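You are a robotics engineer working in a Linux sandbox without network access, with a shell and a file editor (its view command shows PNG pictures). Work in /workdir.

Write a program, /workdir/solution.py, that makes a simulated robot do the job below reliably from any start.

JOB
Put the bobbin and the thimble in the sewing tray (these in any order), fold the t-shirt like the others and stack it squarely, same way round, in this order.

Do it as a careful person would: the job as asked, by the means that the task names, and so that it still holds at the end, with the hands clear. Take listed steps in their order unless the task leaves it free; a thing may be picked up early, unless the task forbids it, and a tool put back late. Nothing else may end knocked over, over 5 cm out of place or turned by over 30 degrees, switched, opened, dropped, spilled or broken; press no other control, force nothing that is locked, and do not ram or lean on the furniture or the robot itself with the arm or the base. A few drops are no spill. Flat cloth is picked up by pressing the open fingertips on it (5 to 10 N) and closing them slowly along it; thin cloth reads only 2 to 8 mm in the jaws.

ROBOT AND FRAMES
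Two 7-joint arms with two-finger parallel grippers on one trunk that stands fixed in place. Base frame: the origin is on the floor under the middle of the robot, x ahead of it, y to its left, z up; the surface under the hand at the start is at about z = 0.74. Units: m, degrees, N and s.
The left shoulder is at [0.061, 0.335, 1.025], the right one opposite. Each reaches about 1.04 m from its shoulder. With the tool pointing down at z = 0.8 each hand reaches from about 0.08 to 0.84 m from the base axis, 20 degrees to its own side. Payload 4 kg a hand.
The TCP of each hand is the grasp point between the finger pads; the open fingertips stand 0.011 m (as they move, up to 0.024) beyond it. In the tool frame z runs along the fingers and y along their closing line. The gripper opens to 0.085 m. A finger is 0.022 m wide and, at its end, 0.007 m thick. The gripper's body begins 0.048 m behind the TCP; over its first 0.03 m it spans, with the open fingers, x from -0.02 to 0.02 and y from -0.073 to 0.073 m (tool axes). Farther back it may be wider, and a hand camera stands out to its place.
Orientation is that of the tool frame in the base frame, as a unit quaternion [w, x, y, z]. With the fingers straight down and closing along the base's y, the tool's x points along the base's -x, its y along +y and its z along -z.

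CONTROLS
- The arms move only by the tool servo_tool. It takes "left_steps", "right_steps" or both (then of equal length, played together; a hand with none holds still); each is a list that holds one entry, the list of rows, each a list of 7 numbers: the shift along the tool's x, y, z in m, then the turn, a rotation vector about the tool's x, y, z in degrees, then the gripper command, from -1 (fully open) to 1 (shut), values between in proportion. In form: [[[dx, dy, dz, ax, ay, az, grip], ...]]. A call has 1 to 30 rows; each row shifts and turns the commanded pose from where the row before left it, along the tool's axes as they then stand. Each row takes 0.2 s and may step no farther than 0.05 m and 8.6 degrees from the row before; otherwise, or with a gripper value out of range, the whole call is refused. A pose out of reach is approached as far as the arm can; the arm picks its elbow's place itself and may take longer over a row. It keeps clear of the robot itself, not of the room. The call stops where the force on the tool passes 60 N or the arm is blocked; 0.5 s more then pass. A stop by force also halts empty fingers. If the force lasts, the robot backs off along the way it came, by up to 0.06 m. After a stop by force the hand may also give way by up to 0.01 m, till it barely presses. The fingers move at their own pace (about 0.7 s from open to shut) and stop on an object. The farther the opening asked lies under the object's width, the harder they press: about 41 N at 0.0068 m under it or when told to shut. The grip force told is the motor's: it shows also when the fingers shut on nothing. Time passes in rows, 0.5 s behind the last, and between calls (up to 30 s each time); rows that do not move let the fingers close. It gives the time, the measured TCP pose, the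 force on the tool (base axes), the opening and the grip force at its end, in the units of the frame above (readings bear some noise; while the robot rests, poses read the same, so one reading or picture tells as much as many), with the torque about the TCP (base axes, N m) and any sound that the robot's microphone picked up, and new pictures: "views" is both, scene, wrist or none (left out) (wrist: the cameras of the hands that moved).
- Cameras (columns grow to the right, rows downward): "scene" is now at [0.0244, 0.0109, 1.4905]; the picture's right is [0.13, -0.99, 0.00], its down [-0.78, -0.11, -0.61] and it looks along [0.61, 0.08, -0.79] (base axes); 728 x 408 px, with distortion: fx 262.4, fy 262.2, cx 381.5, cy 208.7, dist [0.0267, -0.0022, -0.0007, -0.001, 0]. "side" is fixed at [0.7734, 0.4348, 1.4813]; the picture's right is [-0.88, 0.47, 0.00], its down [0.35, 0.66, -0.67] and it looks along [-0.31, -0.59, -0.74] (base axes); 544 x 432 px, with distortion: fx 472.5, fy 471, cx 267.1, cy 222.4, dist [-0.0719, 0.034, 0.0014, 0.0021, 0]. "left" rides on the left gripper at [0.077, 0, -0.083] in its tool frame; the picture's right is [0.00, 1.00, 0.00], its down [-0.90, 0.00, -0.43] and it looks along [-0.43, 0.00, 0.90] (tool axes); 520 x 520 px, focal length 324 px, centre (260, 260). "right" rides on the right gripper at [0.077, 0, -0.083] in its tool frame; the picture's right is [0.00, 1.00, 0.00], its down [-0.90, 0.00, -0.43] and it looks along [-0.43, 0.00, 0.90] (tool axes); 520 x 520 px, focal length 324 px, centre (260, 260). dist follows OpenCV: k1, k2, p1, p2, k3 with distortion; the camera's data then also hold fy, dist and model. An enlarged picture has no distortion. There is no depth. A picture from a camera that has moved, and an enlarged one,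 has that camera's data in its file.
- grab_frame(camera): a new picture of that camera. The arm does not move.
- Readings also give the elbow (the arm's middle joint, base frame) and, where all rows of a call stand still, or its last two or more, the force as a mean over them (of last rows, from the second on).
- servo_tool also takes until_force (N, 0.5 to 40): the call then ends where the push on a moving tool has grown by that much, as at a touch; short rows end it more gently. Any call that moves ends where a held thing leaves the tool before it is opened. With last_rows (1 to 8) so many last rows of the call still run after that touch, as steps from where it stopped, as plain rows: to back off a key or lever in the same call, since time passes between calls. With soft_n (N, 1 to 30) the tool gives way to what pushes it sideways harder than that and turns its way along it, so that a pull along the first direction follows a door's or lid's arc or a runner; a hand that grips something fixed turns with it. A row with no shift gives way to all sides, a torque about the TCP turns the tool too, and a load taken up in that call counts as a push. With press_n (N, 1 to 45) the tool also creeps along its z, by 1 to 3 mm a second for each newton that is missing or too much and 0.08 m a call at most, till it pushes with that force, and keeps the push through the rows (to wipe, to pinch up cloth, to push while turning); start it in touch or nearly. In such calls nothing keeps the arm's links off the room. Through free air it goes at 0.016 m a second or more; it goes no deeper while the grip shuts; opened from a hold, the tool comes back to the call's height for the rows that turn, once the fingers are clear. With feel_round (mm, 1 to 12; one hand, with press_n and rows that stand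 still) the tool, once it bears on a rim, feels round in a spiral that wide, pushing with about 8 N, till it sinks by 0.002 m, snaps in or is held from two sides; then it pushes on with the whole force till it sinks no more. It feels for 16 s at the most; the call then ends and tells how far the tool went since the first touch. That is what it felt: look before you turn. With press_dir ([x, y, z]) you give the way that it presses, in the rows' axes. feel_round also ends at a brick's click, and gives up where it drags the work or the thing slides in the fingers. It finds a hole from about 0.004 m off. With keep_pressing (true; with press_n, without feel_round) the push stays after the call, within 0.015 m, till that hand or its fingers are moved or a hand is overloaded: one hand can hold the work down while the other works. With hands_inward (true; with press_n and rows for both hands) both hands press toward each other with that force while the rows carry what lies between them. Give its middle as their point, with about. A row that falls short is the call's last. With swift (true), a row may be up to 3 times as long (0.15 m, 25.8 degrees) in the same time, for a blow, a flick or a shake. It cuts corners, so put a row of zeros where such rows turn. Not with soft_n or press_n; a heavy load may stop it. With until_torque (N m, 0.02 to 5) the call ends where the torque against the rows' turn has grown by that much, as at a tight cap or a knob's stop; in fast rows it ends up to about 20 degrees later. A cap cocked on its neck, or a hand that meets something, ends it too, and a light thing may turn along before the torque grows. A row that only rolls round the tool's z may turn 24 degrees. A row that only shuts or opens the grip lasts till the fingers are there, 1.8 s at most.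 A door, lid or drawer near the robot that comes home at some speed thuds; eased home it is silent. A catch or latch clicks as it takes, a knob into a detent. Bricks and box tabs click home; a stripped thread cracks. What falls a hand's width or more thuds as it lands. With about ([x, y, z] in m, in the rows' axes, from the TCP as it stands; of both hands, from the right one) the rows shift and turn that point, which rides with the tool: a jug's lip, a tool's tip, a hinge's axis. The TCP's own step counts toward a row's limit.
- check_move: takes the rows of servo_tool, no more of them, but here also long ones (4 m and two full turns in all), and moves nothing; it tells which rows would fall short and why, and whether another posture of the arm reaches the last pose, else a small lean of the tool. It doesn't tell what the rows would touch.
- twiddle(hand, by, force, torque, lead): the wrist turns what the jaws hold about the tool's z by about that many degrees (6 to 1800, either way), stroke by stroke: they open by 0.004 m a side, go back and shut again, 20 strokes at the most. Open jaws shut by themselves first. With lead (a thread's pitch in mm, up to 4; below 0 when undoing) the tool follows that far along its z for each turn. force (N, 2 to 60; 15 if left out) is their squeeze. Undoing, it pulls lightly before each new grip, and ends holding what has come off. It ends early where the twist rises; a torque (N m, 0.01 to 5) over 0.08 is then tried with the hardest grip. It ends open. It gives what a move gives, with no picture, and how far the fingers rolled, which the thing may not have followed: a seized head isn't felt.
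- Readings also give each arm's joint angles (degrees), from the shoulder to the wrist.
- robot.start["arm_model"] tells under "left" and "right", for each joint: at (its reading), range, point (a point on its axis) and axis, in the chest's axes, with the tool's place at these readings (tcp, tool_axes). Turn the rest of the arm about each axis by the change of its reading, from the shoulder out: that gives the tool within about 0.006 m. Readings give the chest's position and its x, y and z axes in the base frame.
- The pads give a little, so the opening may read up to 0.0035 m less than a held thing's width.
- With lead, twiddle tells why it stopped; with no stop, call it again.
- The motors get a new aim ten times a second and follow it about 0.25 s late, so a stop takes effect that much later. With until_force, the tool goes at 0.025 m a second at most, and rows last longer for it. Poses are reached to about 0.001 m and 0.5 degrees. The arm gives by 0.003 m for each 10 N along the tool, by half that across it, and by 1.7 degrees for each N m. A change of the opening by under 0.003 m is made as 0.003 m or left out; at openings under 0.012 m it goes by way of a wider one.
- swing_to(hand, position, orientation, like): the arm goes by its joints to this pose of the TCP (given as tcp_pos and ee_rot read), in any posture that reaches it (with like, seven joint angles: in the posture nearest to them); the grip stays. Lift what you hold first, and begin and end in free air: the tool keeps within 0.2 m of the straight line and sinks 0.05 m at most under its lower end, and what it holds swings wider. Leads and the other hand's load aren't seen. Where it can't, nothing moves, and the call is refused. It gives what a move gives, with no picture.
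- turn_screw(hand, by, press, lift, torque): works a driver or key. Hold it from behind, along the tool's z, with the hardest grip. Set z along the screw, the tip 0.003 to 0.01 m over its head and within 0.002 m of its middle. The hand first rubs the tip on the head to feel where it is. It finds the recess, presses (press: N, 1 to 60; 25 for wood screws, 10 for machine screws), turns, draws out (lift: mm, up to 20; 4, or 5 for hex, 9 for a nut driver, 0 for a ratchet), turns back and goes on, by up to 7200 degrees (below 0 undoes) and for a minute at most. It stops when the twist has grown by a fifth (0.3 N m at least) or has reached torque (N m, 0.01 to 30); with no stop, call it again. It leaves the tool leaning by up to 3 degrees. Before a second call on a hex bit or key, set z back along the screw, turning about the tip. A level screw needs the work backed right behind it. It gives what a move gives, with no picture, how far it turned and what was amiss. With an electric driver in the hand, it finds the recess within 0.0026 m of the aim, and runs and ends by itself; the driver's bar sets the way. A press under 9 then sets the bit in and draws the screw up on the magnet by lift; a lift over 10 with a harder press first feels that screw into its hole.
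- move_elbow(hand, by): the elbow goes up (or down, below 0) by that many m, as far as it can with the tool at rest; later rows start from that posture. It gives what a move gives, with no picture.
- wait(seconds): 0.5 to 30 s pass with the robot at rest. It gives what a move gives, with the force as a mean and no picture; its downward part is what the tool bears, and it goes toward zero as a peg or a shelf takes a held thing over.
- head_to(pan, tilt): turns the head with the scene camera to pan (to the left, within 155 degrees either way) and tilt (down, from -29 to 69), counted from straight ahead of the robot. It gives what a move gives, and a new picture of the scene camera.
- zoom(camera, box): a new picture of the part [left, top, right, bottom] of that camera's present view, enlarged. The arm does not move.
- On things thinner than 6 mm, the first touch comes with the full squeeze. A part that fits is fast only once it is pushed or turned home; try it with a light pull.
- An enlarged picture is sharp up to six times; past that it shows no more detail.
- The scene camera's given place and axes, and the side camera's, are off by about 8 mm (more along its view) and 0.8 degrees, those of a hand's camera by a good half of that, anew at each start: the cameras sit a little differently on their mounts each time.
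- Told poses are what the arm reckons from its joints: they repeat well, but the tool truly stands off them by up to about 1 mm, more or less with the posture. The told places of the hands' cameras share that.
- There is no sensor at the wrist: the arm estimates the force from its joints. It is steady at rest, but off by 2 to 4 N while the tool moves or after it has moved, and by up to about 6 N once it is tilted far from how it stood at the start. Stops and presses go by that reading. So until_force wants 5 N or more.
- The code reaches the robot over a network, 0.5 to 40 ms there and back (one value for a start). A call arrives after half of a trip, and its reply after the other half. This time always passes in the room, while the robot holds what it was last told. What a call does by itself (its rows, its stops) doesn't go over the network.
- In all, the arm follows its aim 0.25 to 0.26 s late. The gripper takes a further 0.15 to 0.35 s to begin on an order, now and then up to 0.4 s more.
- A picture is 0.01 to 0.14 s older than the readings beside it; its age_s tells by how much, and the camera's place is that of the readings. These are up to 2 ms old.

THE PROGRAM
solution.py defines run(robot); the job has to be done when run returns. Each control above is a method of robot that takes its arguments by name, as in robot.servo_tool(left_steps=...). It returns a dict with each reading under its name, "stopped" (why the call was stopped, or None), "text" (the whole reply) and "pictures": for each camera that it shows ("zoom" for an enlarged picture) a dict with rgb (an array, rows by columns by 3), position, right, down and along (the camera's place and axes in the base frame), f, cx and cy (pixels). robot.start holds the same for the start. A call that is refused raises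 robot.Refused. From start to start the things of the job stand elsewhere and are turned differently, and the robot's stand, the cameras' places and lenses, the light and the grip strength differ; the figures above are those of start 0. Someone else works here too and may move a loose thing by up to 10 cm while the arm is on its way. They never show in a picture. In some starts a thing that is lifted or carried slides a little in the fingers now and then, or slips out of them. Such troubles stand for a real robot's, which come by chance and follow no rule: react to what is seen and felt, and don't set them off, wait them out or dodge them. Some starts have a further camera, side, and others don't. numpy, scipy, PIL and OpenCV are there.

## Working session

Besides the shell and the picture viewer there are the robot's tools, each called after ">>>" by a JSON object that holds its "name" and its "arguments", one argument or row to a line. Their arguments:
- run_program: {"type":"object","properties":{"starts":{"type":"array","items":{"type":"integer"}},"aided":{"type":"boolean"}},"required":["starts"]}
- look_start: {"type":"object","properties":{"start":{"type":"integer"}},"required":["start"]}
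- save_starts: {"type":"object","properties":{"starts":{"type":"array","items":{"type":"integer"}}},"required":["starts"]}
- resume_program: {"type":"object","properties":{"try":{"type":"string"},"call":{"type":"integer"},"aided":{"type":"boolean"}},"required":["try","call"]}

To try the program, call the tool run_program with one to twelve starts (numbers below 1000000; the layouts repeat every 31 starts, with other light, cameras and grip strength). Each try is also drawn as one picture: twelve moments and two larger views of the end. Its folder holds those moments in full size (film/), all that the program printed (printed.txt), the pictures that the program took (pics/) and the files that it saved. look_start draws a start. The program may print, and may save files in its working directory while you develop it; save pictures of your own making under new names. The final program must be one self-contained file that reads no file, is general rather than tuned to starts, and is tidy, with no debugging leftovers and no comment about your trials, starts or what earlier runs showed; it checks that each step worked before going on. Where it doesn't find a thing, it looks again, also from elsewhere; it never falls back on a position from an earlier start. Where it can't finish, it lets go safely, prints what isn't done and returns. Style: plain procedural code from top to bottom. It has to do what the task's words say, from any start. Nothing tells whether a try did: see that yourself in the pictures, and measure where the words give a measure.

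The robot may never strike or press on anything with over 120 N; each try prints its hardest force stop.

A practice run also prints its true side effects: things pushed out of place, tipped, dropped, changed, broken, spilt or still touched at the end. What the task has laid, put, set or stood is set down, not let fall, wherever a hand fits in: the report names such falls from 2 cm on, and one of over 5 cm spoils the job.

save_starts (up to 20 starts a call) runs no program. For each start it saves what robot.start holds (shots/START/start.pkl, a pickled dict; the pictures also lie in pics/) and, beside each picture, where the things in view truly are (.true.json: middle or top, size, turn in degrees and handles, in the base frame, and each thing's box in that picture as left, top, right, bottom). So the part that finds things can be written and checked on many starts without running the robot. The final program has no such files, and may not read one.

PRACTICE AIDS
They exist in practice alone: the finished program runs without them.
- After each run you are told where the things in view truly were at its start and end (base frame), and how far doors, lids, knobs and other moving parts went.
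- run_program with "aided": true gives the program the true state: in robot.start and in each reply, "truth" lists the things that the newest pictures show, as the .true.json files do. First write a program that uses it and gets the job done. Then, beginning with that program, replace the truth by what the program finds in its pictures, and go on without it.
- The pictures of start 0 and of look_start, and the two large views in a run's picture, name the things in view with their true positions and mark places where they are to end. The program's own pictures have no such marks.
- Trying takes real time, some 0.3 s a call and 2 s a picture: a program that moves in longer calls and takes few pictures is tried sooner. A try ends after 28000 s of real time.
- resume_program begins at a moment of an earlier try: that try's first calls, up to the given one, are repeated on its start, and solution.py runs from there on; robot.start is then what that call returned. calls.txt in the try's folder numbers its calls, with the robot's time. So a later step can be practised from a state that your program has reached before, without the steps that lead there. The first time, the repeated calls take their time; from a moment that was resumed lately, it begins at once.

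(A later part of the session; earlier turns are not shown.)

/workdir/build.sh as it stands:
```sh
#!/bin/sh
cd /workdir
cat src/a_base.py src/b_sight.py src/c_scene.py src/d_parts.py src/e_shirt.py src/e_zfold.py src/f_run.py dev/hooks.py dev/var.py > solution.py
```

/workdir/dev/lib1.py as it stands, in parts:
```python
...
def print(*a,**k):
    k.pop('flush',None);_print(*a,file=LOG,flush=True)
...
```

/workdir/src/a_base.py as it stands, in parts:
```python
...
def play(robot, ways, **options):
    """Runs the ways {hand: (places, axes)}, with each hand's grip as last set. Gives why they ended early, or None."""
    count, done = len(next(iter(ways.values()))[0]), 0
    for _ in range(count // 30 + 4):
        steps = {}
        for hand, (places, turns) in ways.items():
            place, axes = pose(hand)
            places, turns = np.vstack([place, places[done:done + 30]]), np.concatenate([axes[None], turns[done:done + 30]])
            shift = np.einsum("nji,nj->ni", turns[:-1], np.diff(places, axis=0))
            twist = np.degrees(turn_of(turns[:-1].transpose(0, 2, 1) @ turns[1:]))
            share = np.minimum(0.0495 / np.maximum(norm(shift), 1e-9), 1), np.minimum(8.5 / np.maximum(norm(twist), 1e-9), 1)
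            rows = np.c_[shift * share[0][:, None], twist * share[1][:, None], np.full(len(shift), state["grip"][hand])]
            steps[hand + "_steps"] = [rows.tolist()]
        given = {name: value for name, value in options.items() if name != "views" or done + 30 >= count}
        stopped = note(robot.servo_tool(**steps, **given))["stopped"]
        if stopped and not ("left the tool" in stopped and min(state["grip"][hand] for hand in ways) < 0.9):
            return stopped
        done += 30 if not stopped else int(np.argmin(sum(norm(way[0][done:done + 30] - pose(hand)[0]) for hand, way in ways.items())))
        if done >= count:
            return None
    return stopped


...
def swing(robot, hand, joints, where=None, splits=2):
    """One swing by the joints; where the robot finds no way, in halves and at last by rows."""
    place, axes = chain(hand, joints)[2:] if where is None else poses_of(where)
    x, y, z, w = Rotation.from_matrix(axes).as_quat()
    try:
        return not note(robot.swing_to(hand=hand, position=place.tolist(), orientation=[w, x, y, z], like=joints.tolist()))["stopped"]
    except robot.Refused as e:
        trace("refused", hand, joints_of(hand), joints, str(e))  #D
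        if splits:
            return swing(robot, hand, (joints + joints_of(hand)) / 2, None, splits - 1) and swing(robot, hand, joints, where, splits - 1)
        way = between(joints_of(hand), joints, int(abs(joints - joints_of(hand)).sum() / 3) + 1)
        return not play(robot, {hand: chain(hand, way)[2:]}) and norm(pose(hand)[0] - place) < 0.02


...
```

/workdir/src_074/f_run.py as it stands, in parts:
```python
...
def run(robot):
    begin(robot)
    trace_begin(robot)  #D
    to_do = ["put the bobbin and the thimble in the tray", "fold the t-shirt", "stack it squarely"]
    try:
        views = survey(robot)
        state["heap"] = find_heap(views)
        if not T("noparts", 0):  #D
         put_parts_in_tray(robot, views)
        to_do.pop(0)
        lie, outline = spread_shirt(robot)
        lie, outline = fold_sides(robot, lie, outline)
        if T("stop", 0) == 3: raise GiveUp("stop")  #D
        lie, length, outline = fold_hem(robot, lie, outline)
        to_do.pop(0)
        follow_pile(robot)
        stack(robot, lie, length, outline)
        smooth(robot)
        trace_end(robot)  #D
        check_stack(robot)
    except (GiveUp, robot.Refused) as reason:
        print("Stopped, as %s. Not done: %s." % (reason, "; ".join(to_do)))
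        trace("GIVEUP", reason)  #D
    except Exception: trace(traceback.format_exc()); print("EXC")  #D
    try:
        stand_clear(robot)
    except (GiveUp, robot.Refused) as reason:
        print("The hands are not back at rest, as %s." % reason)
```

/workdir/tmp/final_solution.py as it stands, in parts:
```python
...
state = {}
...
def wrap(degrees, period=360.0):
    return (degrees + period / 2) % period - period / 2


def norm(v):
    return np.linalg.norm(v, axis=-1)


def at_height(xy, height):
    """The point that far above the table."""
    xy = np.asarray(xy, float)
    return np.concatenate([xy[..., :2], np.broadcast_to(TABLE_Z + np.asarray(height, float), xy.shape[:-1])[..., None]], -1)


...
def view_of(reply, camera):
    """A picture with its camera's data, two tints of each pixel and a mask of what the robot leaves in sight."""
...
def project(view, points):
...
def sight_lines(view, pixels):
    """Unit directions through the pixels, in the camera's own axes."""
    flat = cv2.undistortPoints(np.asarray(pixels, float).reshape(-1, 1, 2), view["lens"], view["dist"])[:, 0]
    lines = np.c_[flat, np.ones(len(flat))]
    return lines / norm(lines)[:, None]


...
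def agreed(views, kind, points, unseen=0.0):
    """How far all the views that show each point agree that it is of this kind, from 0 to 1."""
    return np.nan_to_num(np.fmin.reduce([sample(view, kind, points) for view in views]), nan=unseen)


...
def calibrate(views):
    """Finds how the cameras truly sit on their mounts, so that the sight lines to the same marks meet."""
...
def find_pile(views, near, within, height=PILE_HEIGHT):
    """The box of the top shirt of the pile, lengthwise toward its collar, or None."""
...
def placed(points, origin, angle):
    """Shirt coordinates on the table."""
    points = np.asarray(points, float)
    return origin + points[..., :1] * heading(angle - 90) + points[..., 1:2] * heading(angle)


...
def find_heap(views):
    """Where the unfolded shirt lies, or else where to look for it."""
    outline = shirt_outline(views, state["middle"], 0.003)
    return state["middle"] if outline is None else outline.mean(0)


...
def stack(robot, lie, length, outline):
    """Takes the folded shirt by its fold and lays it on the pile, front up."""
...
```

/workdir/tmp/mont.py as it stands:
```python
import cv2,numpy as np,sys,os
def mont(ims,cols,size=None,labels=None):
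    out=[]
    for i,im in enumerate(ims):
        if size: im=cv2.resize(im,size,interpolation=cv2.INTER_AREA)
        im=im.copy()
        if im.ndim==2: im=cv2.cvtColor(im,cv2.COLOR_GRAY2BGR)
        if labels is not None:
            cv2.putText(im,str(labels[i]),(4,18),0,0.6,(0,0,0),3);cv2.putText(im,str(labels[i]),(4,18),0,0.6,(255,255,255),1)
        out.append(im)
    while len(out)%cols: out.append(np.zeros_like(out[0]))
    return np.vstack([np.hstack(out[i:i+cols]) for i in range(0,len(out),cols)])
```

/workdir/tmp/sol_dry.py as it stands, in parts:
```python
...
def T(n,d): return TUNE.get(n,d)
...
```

```bash
cd /workdir; cat > tmp/meas.py <<'EOF'
import sys,glob,json,cv2,numpy as np,importlib.util
sys.path.insert(0,'/workdir/tmp')
from mont import *
sp=importlib.util.spec_from_file_location('S','/workdir/tmp/final_solution.py');S=importlib.util.module_from_spec(sp);sp.loader.exec_module(S)
S.balls=lambda h,j:np.zeros((len(S.RADII),3))+[0,0,9];S.chain=lambda h,j:(np.zeros((7,3))+[0,0,9],)
def load(f):
    d=json.load(open(f[:-4]+'.json'));d['rgb']=cv2.imread(f)[...,::-1].copy();cam=f[:-4].split('_')[-1]
    return S.view_of({'pictures':{cam:d},'left_joint angles':[0]*7,'right_joint angles':[0]*7},cam)
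def files(r): return sorted([f for f in glob.glob(r+'/pics/*.png') if 'scene' not in f and 'side' not in f],key=lambda f:int(f.split('/')[-1].split('_')[0]))
def aim(v,z=0.78):
    d=v['axes']@S.sight_lines(v,[[260,197]])[0];return (v['position']+d*(z-v['position'][2])/d[2])[:2]
def top(v,c,a,half,n,h):
    u=np.linspace(-half,half,n);P=S.placed(np.stack(np.meshgrid(u,-u),-1),c,a);px=S.project(v,S.at_height(P,h)).astype(np.float32)
    return cv2.remap(v['rgb'][...,::-1],px[...,0],px[...,1],cv2.INTER_LINEAR)
if __name__=='__main__':
  runs=sorted(glob.glob(f'/workdir/runs/{sys.argv[1]}_*'),key=lambda r:int(r.split('start')[-1]))
  if sys.argv[2]!='all': runs=[f'/workdir/runs/{sys.argv[1]}_start{s}' for s in sys.argv[2].split(',')]
  n=int(sys.argv[3]);ims=[];lab=[];half=0.125
  for r in runs:
    S.state.update(mount={},casts={});fs=files(r);vs=[load(f) for f in fs];name=r.split('start')[-1]
    S.calibrate(vs[2:9])
    c0=aim(vs[-1]);near=[v for v in vs[2:-2] if S.norm(aim(v)-c0)<0.06]
    box=S.find_pile(near[-2:],c0,0.2) if near else None
    if not box: print(name,'no pile');continue
    c,a,size=box
    new=S.find_pile(vs[-2:],c,0.2,0.06)
    # outline of everything that is cloth
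    u=np.arange(-0.14,0.14,0.001);L=np.stack(np.meshgrid(u,u),-1);m=S.agreed(vs[-2:],'cloth',S.at_height(S.placed(L,c,a),0.04))>0.5
    p=L[cv2.morphologyEx(m.astype(np.uint8),cv2.MORPH_OPEN,np.ones((3,3)))>0]
    over=np.array([-p[:,0].min()-size[1]/2,p[:,0].max()-size[1]/2,-p[:,1].min()-size[0]/2,p[:,1].max()-size[0]/2])
    print(name,'pile',(size*1000).round(),'beyond left,right,fold,collar mm',(over*1000).round(),'turn',new and round(S.wrap(new[1]-a,90)),'size',new and (new[2]*1000).round())
    v=min(vs[-2:],key=lambda v:S.norm(v['position'][:2]-c));im=top(v,c,a,half,n,0.05)
    for g,col in((0,(0,0,255)),(0.015,(255,255,255))):
        q=lambda x:int(round((x+half)/2/half*(n-1)))
        cv2.rectangle(im,(q(-size[1]/2-g),q(-size[0]/2-g)),(q(size[1]/2+g),q(size[0]/2+g)),col,1)
    ims.append(im);lab.append(name)
    if len(sys.argv)>5: ims.append(top(near[-1],c,a,half,n,0.036));lab.append('ref')
  cv2.imwrite('/workdir/tmp/a.png',mont(ims,int(sys.argv[4]),None,lab))
EOF
python3 tmp/meas.py 074 all 330 4 2>&1 | tail -14
```

```text
775 pile [164. 158.] beyond left,right,fold,collar mm [ 7. 19. 11. 15.] turn -4 size [172. 172.]
776 pile [165. 159.] beyond left,right,fold,collar mm [ 6. 23. 11. 16.] turn -2 size [171. 174.]
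777 pile [164. 157.] beyond left,right,fold,collar mm [ 0. 12. 10. 22.] turn -3 size [169. 159.]
778 pile [164. 159.] beyond left,right,fold,collar mm [ 6.  2. 10. 15.] turn -2 size [169. 160.]
779 pile [164. 157.] beyond left,right,fold,collar mm [ 6. 26. 18.  2.] turn -2 size [171. 176.]
780 pile [164. 158.] beyond left,right,fold,collar mm [ 4. 25. 11. 13.] turn -4 size [163. 176.]
781 pile [164. 157.] beyond left,right,fold,collar mm [ 7. -0. 24.  2.] turn 2 size [171. 156.]
782 pile [164. 157.] beyond left,right,fold,collar mm [13.  8.  5. 16.] turn 0 size [164. 170.]
783 pile [164. 156.] beyond left,right,fold,collar mm [ 4.  7. 10. 16.] turn -3 size [166. 160.]
784 pile [163. 158.] beyond left,right,fold,collar mm [17.  2. 12. 30.] turn 5 size [182. 162.]
785 no pile
786 pile [164. 158.] beyond left,right,fold,collar mm [-4. -1. 16.  9.] turn 0 size [171. 146.]
```

View /workdir/tmp/a.png

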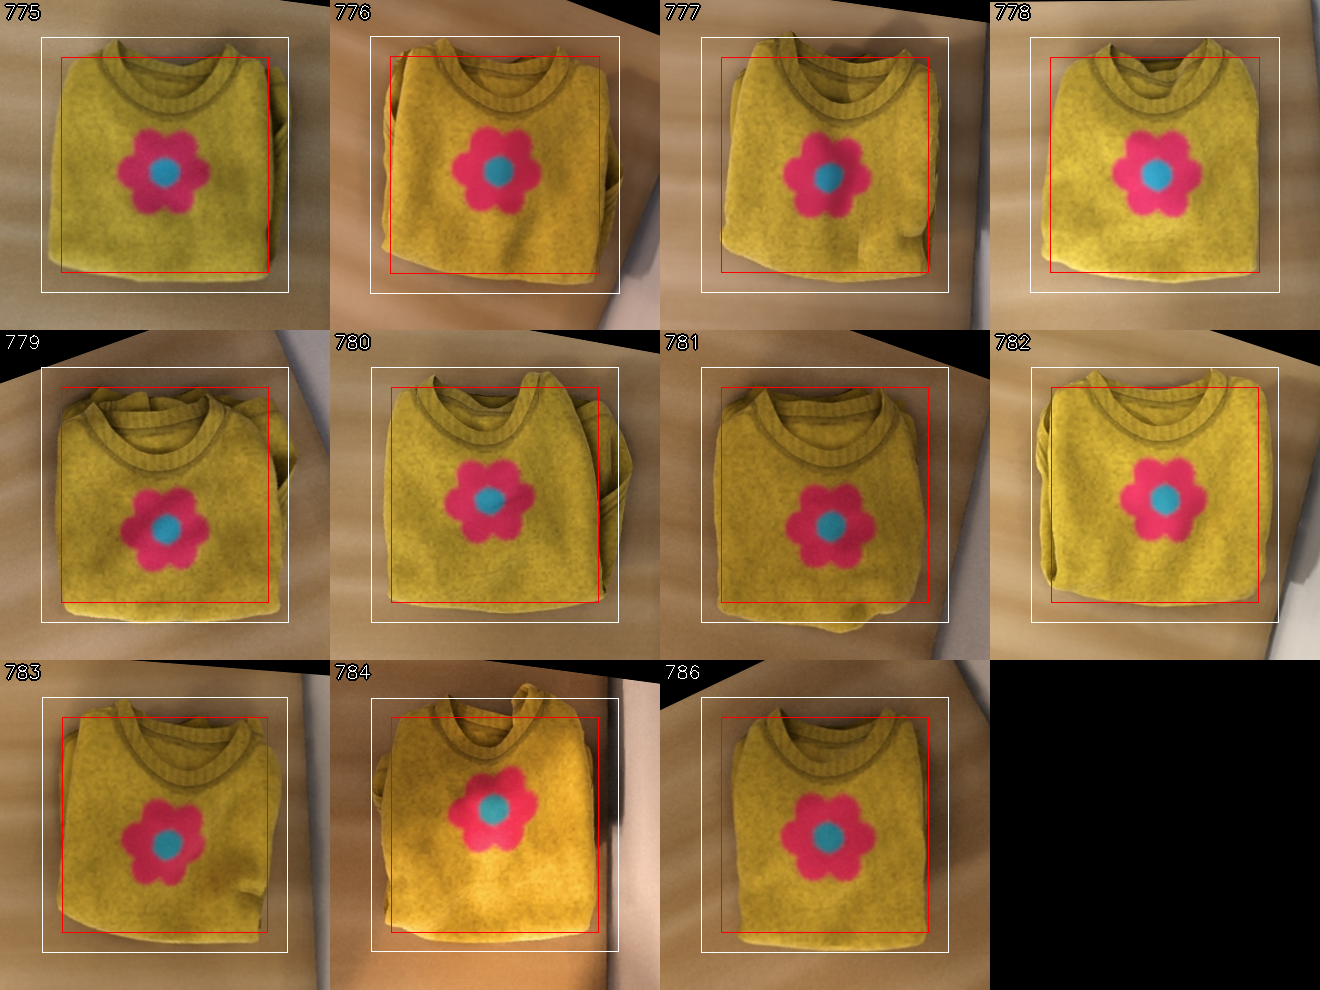

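```bash
cd /workdir; cat > tmp/seq.py <<'EOF'
import sys; sys.path.insert(0,'/workdir/tmp')
from meas import *
# seq.py run starts size : the pictures of the shirt phase, raw, cropped
n=int(sys.argv[3]);ims=[];lab=[];K=int(sys.argv[4])
for s in sys.argv[2].split(','):
    fs=files(f'/workdir/runs/{sys.argv[1]}_start{s}');S.state.update(mount={},casts={})
    vs=[load(f) for f in fs];c0=aim(vs[-1])
    keep=[f for f,v in zip(fs,vs) if S.norm(aim(v)-c0)>0.06][::-1][::2][:K][::-1]+[fs[-1]]
    for f in keep: ims.append(cv2.resize(cv2.imread(f)[20:380,80:440],(n,n),interpolation=cv2.INTER_AREA));lab.append(s+' '+f.split('/')[-1][:3])
cv2.imwrite('/workdir/tmp/a.png',mont(ims,K+1,None,lab))
EOF
python3 tmp/seq.py 074 775,776,779,780 300 4
```

```text
(no output)
```

View /workdir/tmp/a.png

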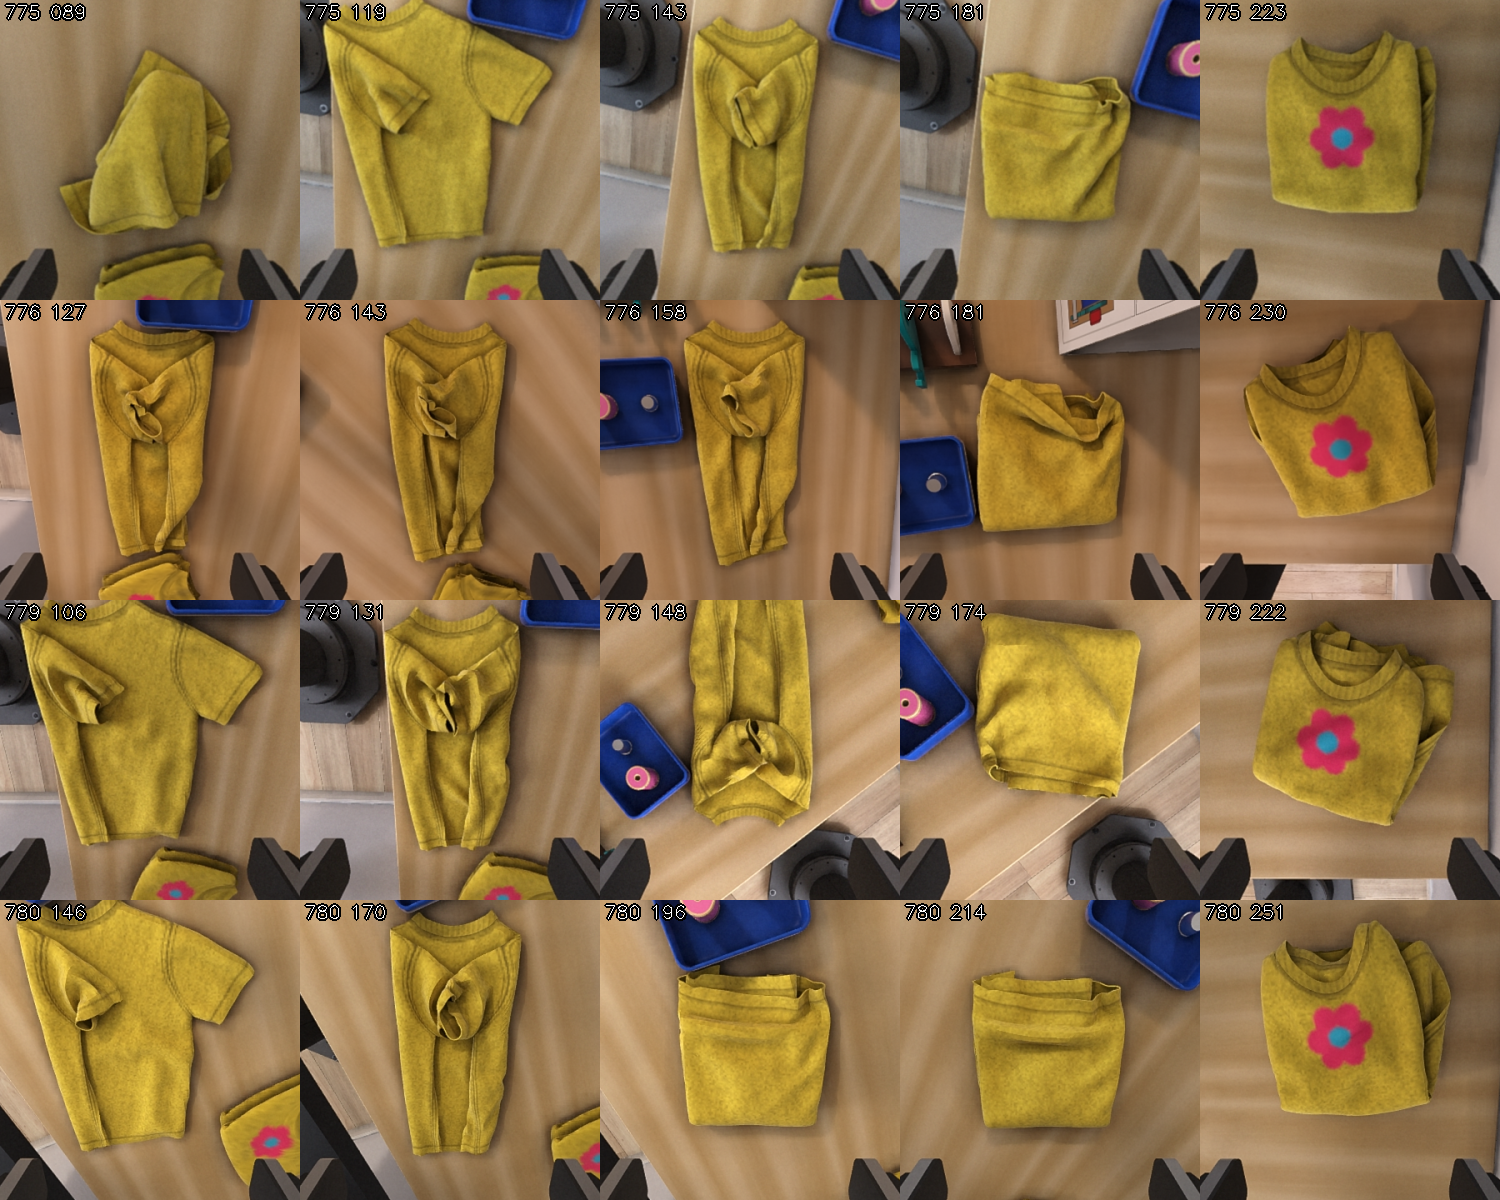

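```bash
cd /workdir; cat dev/xrun.py; cat dev/exp.py | head -50; sed -n 1,64p dev/hooks.py | cut -c1-200; cat tmp/s.sh; cat tmp/xs.py
```

```text
carry0,let_go0=carry,let_go
def filmsnap(robot,hands):
    c=np.mean([here(h)[:3] for h in hands],0);c[2]=max(c[2]-0.04,0.77)
    if len(hands)==2 and 'film_at' in state: c=(c+state['film_at'])/2
    snap2(robot,c,T('half',0.14))
def carry(robot,goals,step=0.03):
    if not T('film',0): return carry0(robot,goals,step)
    for k in range(len(next(iter(goals.values())))):
        ok=carry0(robot,stretch_of(goals,k,k+1),step);filmsnap(robot,goals)
    return ok
def let_go(robot,hands,onward=None,width=0.02):
    if not T('film',0) or not onward: return let_go0(robot,hands,onward,width)
    hold_still(robot,{hand:width for hand in hands});filmsnap(robot,hands)
    glide(robot,stretch_of(onward,0,1),0.025);filmsnap(robot,hands)
    let_go0(robot,hands,stretch_of(onward,1),width)


def run(robot):
    try:
        L=resumed(robot)
        import re
        num=lambda s:[float(x) for x in re.findall(r'-?\d+\.?\d*(?:e-?\d+)?',s)]
        last=lambda tag:num([l for l in L.splitlines() if re.match(r'\d+ (%s) '%tag,l)][T('which',-1)].split(' ',2)[2])
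        a,b=T('from','side'),T('to','side');S=['lay','side','hem','stack'];todo=S[S.index(a):S.index(b)+1]
        if a=='lay':
            state['heap']=np.array(last('heap')[:0] or state['middle']);state['heap']=find_heap(look(robot,state['middle'],0.45,None));lie,outline=spread_shirt(robot)
        if a=='side':
            x=last('side-1');lie=(np.array(x[:2]),x[2]);outline,views=see_shirt(robot,placed(SHIRT_MIDDLE+(0.05,0),*lie),lie[1],0.4,0.004)
        if a=='hem':
            x=last('side1|strip');lie,length,outline=see_folded(robot,(np.array(x[:2]),x[2]),0.335)
        if a=='stack':
            x=last('bundle');lie,length,outline=see_folded(robot,(np.array(x[:2]),x[2]),x[3])
        if a=='hem': state['film_at']=at_height(placed((0,0.17),*lie),0.03)
        if 'side' in todo: lie,outline=fold_sides(robot,lie,outline)
        if 'hem' in todo: lie,length,outline=fold_hem(robot,lie,outline)
        if 'stack' in todo:
            stack(robot,lie,length,outline)
            if T('pre',0): trace_end(robot,'pre')
            smooth(robot);trace_end(robot);check_stack(robot)
    except Exception: trace(traceback.format_exc()); print("EXC")
LOGDIR=[]
def resumed(robot):
    import re,glob,json
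    f = robot.grab_frame(camera='scene')['pictures']['scene']['f']
    ds=[d for r in XT.get('run','045').split(',') for d in glob.glob('/workdir/runs/%s_start*' % r)]
    def ff(d):
        j=json.load(open(d+'/pics/000_scene.json'));return j.get('f') or j.get('fx') or j.get('camera',{}).get('f')
    d=min(ds,key=lambda d:abs(ff(d)-f)); LOGDIR[:] = [d]
    state.update(pickle.load(open(d + '/state.pkl', 'rb'))[0])
    state['grip'] = {h: -1.0 for h in HANDS}; note(robot.start); mark_obstacles()
    state['robot'] = robot; state['t0'] = time.time(); state['n'] = 0
    state['cams'] = {}
    state['hasside'] = os.path.exists(d + '/pics/000_side.png')
    TUNE.update(XT); trace('TUNE', d, ff(d)-f, TUNE)
    return open(d + '/log.txt').read()
def snap2(robot,c,half=0.13):
    state['k'] = state.get('k', 0) + 1
    for cam in (['side'] if state['hasside'] else []) + ['scene']:
        if cam not in state['cams']:
            state['cams'][cam] = view_of(robot.grab_frame(camera=cam) | {q: state['now'][q] for q in ('left_joint angles', 'right_joint angles')}, cam)
        v = state['cams'][cam]; u = project(v, c); h = half * v['lens'][0, 0] / ((c - v['position'])@v['axes'][:,2])
        H, W = v['rgb'].shape[:2]; h = min(h, H / 2 - 1); u = np.clip(u, [h, h], [W - h, H - h])
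        cv2.imwrite('m%s%02d.jpg' % (cam, state['k']), robot.zoom(camera=cam, box=[int(u[0] - h), int(u[1] - h), int(u[0] + h), int(u[1] + h)])['pictures']['zoom']['rgb'][..., ::-1])
import time,os,sys,traceback,pickle
DRY=os.environ.get('DRY')
LOG=sys.stdout if DRY else open('log.txt','w')
np.set_printoptions(precision=3,suppress=True,linewidth=220)
TUNE={}
def T(n,d): return TUNE.get(n,d)
def fmt(a):
    if isinstance(a,(float,np.floating)): return '%.4g'%a
    if isinstance(a,(list,tuple)): return '('+' '.join(fmt(x) for x in a)+')'
    return str(a).replace('\n','') if isinstance(a,np.ndarray) else str(a)
def trace(*a): print('%.0f'%state['now']['time'],*[fmt(x) for x in a],file=LOG,flush=True)
def thing(n,r=None):
    for t in (r or state['now']).get('truth',[]):
        if t['name']==n: return t
def trace_begin(robot):
    state['robot']=robot;state['t0']=time.time();state['n']=0;f=robot.start['pictures']['scene']['f']
    TUNE.update(variant(VAR.get(f,int(round(f*10))),f in VAR));trace('TUNE',TUNE)
def topview(v,c,r=0.26,res=0.001,h=0.006,marks=(),angle=0):
    g=grid_round((0,0),r,res)[::-1,::-1];g=c+g[...,:1]*heading(angle)+g[...,1:]*heading(angle+90)
    im=np.zeros(g.shape[:2]+(3,),np.uint8)
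    for w in v[::-1]:
        p=project(w,at_height(g,h)).astype(np.float32);ok=np.isfinite(sample(w,'bright',at_height(g,h)))
        im[ok]=cv2.remap(w['rgb'][...,::-1].copy(),p[...,0],p[...,1],cv2.INTER_LINEAR)[ok]
    for pts,col in marks:
        pts=np.atleast_2d(pts)
        for q in pts:
            x,y=(q-c)@heading(angle),(q-c)@heading(angle+90);cv2.circle(im,(int(round((r-y)/res)),int(round((r-x)/res))),0 if len(pts)>30 else 3,col,-1)
    return im
def dev_relief(views,c,r,res,angle=0,top=0.11):
    g=grid_round((0,0),r,res)[::-1,::-1];g=c+g[...,:1]*heading(angle)+g[...,1:]*heading(angle+90);L=np.arange(-0.002,top,0.002);S=[]
    for v in views:
        b=np.log(v['rgb'].astype(np.float32).sum(2)+20);v['fine']=np.where(np.isfinite(v['bright']),cv2.GaussianBlur(b,(0,0),0.8)-cv2.GaussianBlur(b,(0,0),4),np.nan).astype(np.float32)
    B=lambda x:cv2.GaussianBlur(x,(0,0),0.005/res)
    for l in L:
        p=[np.nan_to_num(sample(v,'fine',at_height(g,l))) for v in views]
        S.append(cv2.GaussianBlur(np.mean([B(a*b)/np.sqrt(B(a*a)*B(b*b)+1e-10) for a,b in itertools.combinations(p,2)],0),(0,0),1.5))
    return ndimage.median_filter(L[np.argmax(S,0)],5)
def heat(H,size): return cv2.resize(cv2.applyColorMap((np.clip(H/0.05,0,1)*255).astype(np.uint8),cv2.COLORMAP_TURBO),(size,size),interpolation=cv2.INTER_NEAREST)
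def trace_survey(views):
    trace('mount',[np.r_[m[:3]*1000,np.degrees(m[3:])].round(1) for m in state['mount'].values()],'table',state['table'],[-o for n,o in state['walls']],'tray',state['tray'],'pile',state['pile'],'rest'
    if DRY: return
    pickle.dump(({k:v for k,v in state.items() if k not in('robot','clutter','now')},[{k:v[k] for k in('camera','position')} for v in views]),open('state.pkl','wb'))
    g,h=state['heights'];a=topview(views[::-1][2:]+views[-2:],state['middle'],0.8,0.003,0);cv2.imwrite('map.jpg',np.hstack([a,heat(h[::-1,::-1]/6,len(a))]))
def trace_top(tag,views,outline,marks,*more):
    t=thing('baby t-shirt');trace(tag,*more,'top',t and t['top_z'])
    if DRY: return
    c=(outline.max(0)+outline.min(0))/2;r=0.14 if tag in('heap','bundle') else 0.24;state['n']+=1
    a=topview(views,c,r,r/240,marks=[(outline[::2],(255,0,0)),(np.array(marks),(0,0,255))])
    cv2.imwrite('%s_%d.jpg'%(tag,state['n']),a);cv2.imwrite('%sH_%d.jpg'%(tag,state['n']),heat(H:=dev_relief(views,c,r,0.0015,top=0.07),len(a)))
    m=np.zeros(H.shape,np.uint8);cv2.fillPoly(m,[np.int32((r-(outline-c))[:,::-1]/0.0015)],1);trace('   relief',np.percentile(H[cv2.erode(m,np.ones((15,15)))>0],[5,50,90,99])*1000)
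def trace_route(tag,route,bites=None):
    trace('route',tag,route[0],route[3],'real %.0f'%(time.time()-state['t0']),bites and [bites[h][route[3][h]][1] for h in bites])
    if route[0]>=UNSAFE or DRY and route[0]>15:
        hs=list(route[1]);c=np.array([route[1][h] for h in hs]);n=legs_of(c,0.05,12);w=cut(c,n);f=safety({h:w[i][None] for i,h in enumerate(hs)},{**{h:state['rest'][h][1] for h in HANDS},**route[2]})[
        nm=[h[0]+'.'+x for h in hs for x in['reach']+['J%d'%j for j in range(1,8)]+['trunk','table','back','side'][:2+len(state['walls'])]+['clutter']];nm+=['arms']*99;leg=np.repeat(np.arange(1,len(n)
        trace('worst',sorted({nm[j]:'%s %.1f@%d'%(nm[j],f[:,j].min(),leg[f[:,j].argmin()]) for j in np.argsort(-f.min(0)) if f[:,j].min()<0.2}.values()))
    for h,k in route[1].items(): trace('   ',h,' '.join('(%.0f,%.0f,%.0f)'%tuple(x[3:]) for x in k))
def trace_side(tag,lie):
    if DRY: return
    robot=state['robot'];c=(here('left')[:3]+here('right')[:3])/2-[0,0,0.17]
    for cam in('side','scene'):
        if cam not in robot.start['pictures']: continue
        v=view_of(robot.start,cam);u=project(v,c);h=0.24*v['lens'][0,0]/norm(c-v['position']);H,W=v['rgb'].shape[:2];h=min(h,H/2-1);u=np.clip(u,[h,h],[W-h,H-h])
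        cv2.imwrite('%s_%s.jpg'%(tag,cam),robot.zoom(camera=cam,box=[int(u[0]-h),int(u[1]-h),int(u[0]+h),int(u[1]+h)])['pictures']['zoom']['rgb'][...,::-1])
for d in $(ls -d /workdir/runs/$1_start* | sort -t t -k3 -n); do echo "== ${d##*start} $(grep -m1 TUNE $d/log.txt | cut -d' ' -f3- | tr -d "' ")"; awk '$2=="pinch"{printf "%s%.1f ", substr($3,1,1), $(NF-1)*1000} $2=="route"{printf "[%s %.0f] ",$3,$4} $2=="scooped"{printf "sc%.1f ",$3*1000} $2=="STOP"||$2=="GIVEUP"||/Error/{printf "<%s> ", substr($0,1,100)} END{print ""}' $d/log.txt; grep -E "^[0-9]+ side-?1" $d/log.txt | sed -E 's/.*\[\[(.*)\]\].*/\1/; s/0\.//g; s/ +/ /g' | tr '\n' '|'; echo; done
import sys,glob,cv2,numpy as np
sz=int(sys.argv[1]);rows=[]
for r in sys.argv[3:]:
    d=glob.glob('/workdir/runs/%s_*'%r)[0]
    for group in sys.argv[2].split(';'):
        fs=[f for p in group.split(',') for f in sorted(glob.glob(d+'/'+p+'.jpg'))]
        if fs:
            im=np.hstack([cv2.resize(cv2.imread(f),(sz,sz),interpolation=cv2.INTER_AREA) for f in fs]);cv2.putText(im,r,(3,16),0,0.55,(255,255,255),1);rows.append(im)
W=max(r.shape[1] for r in rows);rows=[np.pad(r,((0,0),(0,W-r.shape[1]),(0,0))) for r in rows]
n=max(1500//W,1);rows+=[rows[0]*0]*(-len(rows)%n) if len(rows)>n else [];n=min(n,len(rows))
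cv2.imwrite('/workdir/tmp/a.png',np.vstack([np.hstack(rows[i:i+n]) for i in range(0,len(rows),n)]))
```

```bash
cd /workdir; python3 - <<'EOF'
import sys; sys.path.insert(0,'tmp')
from meas import *
ims=[];lab=[]
for s in (775,776,779,780):
    for f in files(f'runs/074_start{s}')[-2:]:
        ims.append(cv2.resize(cv2.imread(f)[50:290,230:400],None,fx=2.2,fy=2.2,interpolation=cv2.INTER_CUBIC));lab.append(str(s))
cv2.imwrite('tmp/a.png',np.vstack([np.hstack(ims[0::2]),np.hstack(ims[1::2])]))
EOF
```

```text
(no output)
```

View /workdir/tmp/a.png

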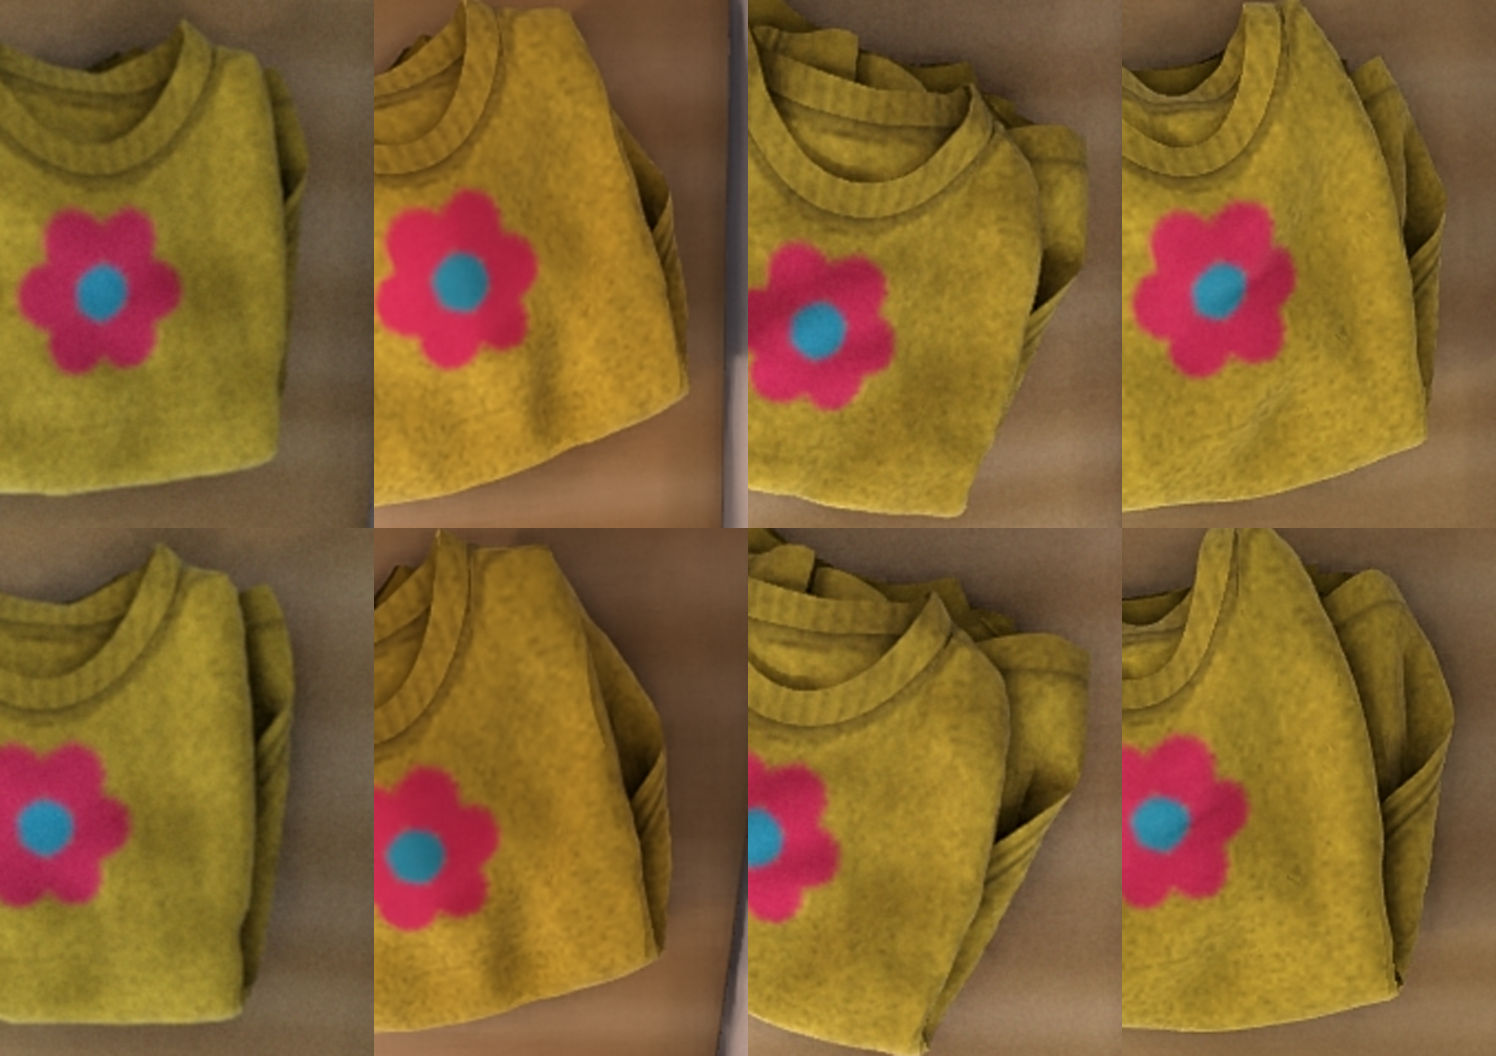

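```bash
cd /workdir; python3 - <<'EOF'
def sub(f,a,b):
    s=open(f).read()
    assert s.count(a)==1,(f,a,s.count(a))
    open(f,'w').write(s.replace(a,b))
sub('src/f_run.py','''        state["heap"] = find_heap(views)
''','''        if T("stop", 0) == 1: return  #D
        state["heap"] = find_heap(views)
''')
EOF
cat dev/var.py; cp dev/var.py tmp/var_empty.py; for s in 775 776 779 780 785; do echo $s; grep -n "" runs/074_start$s/calls.txt | awk '{print $1,$2,$4}' | sed 's/^[0-9]*://' | tail -60 | tr '\n' ';' | sed 's/servo_tool/s/g; s/swing_to/W/g' | cut -c1-900; echo; done; head -3 runs/074_start775/calls.txt
```

```text
VAR={}
def variant(v,known):
    return {}
775
126 319.8 s;127 321.3 s;128 322.2 s;129 327.7 s;130 328.4 s;131 330.3 s;132 331.2 s;133 336.7 s;134 337.4 s;135 341.5 s;136 342.6 s;137 344.4 s;138 345.7 s;139 349.8 W;140 351.1 W;141 354.6 W;142 360.3 W;143 361.4 s;144 364.3 W;145 365.0 s;146 370.1 W;147 370.8 s;148 372.9 W;149 373.6 s;150 379.1 W;151 380.4 s;152 382.2 s;153 383.3 s;154 384.6 s;155 390.5 s;156 391.6 s;157 394.9 s;158 396.0 s;159 398.1 s;160 399.4 s;161 405.0 W;162 406.7 s;163 408.4 s;164 409.2 s;165 410.6 s;166 412.0 s;167 412.7 s;168 414.1 s;169 415.7 s;170 416.6 s;171 418.1 s;172 419.6 s;173 420.6 s;174 422.1 s;175 423.7 s;176 424.6 s;177 426.1 s;178 427.6 s;179 428.5 s;180 429.4 s;181 430.9 W;182 432.0 s;183 434.3 W;184 435.0 s;185 438.0 W;

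776
137 472.7 s;138 473.4 s;139 477.7 s;140 478.9 s;141 480.6 s;142 481.9 s;143 488.5 W;144 493.3 W;145 494.4 s;146 495.3 W;147 497.0 W;148 497.8 s;149 499.2 W;150 503.8 W;151 504.5 s;152 505.4 W;153 508.7 W;154 509.4 s;155 512.0 W;156 514.8 W;157 516.3 s;158 517.9 s;159 519.0 s;160 520.3 s;161 526.5 s;162 527.6 s;163 531.0 s;164 532.1 s;165 534.0 s;166 535.3 s;167 536.4 W;168 544.1 W;169 545.4 W;170 547.1 s;171 548.6 s;172 549.5 s;173 551.3 s;174 552.7 s;175 553.4 s;176 555.3 s;177 556.8 s;178 557.7 s;179 559.2 s;180 560.6 s;181 561.5 s;182 563.0 s;183 564.5 s;184 565.4 s;185 567.0 s;186 568.4 s;187 569.4 s;188 570.3 s;189 571.1 W;190 574.5 W;191 575.6 s;192 576.5 W;193 579.0 W;194 579.7 s;195 581.1 W;196 582.6 W;

779
130 376.8 s;131 378.9 s;132 379.6 s;133 383.7 s;134 384.8 s;135 386.5 s;136 388.0 s;137 391.7 W;138 397.1 W;139 398.4 s;140 399.2 W;141 401.7 W;142 402.4 s;143 403.7 W;144 408.8 W;145 409.5 s;146 410.3 W;147 412.8 W;148 413.5 s;149 416.6 W;150 420.2 W;151 421.6 s;152 423.5 s;153 424.6 s;154 430.1 s;155 436.0 s;156 437.1 s;157 440.6 s;158 441.9 s;159 443.8 s;160 444.9 s;161 446.3 W;162 449.9 W;163 451.6 s;164 453.1 s;165 454.0 s;166 455.3 s;167 456.7 s;168 457.4 s;169 459.2 s;170 460.7 s;171 461.6 s;172 463.1 s;173 464.6 s;174 465.7 s;175 467.2 s;176 468.6 s;177 469.5 s;178 471.1 s;179 472.5 s;180 473.5 s;181 474.4 s;182 475.2 W;183 476.5 W;184 477.6 s;185 478.5 W;186 481.0 W;187 481.7 s;188 483.2 W;189 485.0 W;

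780
156 384.6 s;157 386.4 s;158 391.1 W;159 394.2 W;160 399.1 W;161 400.2 s;162 403.6 W;163 404.3 s;164 408.3 W;165 409.1 s;166 411.8 W;167 412.6 s;168 423.8 W;169 425.6 W;170 426.8 s;171 427.9 s;172 430.4 s;173 432.8 s;174 433.9 s;175 437.9 W;176 443.2 W;177 443.9 s;178 453.4 W;179 454.1 s;180 457.9 W;181 459.7 s;182 461.4 s;183 462.5 s;184 464.1 s;185 469.6 s;186 470.7 s;187 474.0 s;188 475.4 s;189 477.3 s;190 478.4 s;191 484.2 W;192 485.9 s;193 487.4 s;194 488.5 s;195 489.8 s;196 491.3 s;197 492.0 s;198 493.8 s;199 495.3 s;200 496.2 s;201 497.8 s;202 499.1 s;203 500.1 s;204 501.6 s;205 503.1 s;206 504.0 s;207 505.5 s;208 507.0 s;209 508.0 s;210 508.9 s;211 510.9 W;212 512.0 s;213 514.7 W;214 515.5 s;215 517.6 W;

785
49 115.7 s;50 118.1 s;51 119.5 s;52 120.8 s;53 121.6 W;54 126.7 W;55 128.1 s;56 131.7 W;57 136.5 W;58 137.2 s;59 138.1 W;60 140.5 W;61 141.2 s;62 153.3 W;63 160.1 W;64 161.8 s;65 163.3 s;66 164.3 s;67 166.0 s;68 166.8 s;69 168.7 s;70 169.6 s;71 171.2 s;72 171.9 s;73 177.6 s;74 181.6 wait;75 187.0 s;76 190.1 s;77 191.3 s;78 193.4 s;79 194.7 s;80 198.8 W;81 201.1 W;82 202.4 s;83 203.3 W;84 206.3 W;85 207.1 s;86 215.0 W;87 219.1 W;88 220.8 s;89 222.4 s;90 223.3 s;91 224.8 s;92 225.6 s;93 227.3 s;94 228.3 s;95 230.8 s;96 231.5 s;97 235.1 s;98 237.0 s;99 239.2 s;100 240.5 s;101 246.0 W;102 249.8 W;103 251.2 s;104 252.0 W;105 255.4 W;106 256.1 s;107 267.3 W;108 272.9 W;

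1 9.9 s swing_to
2 17.9 s swing_to
3 18.6 s servo_tool
```

```bash
cd /workdir; printf 'VAR={}\ndef variant(v,known):\n    return {"stop":1}\n' > dev/var.py; ./build.sh
```

```text
(no output)
```

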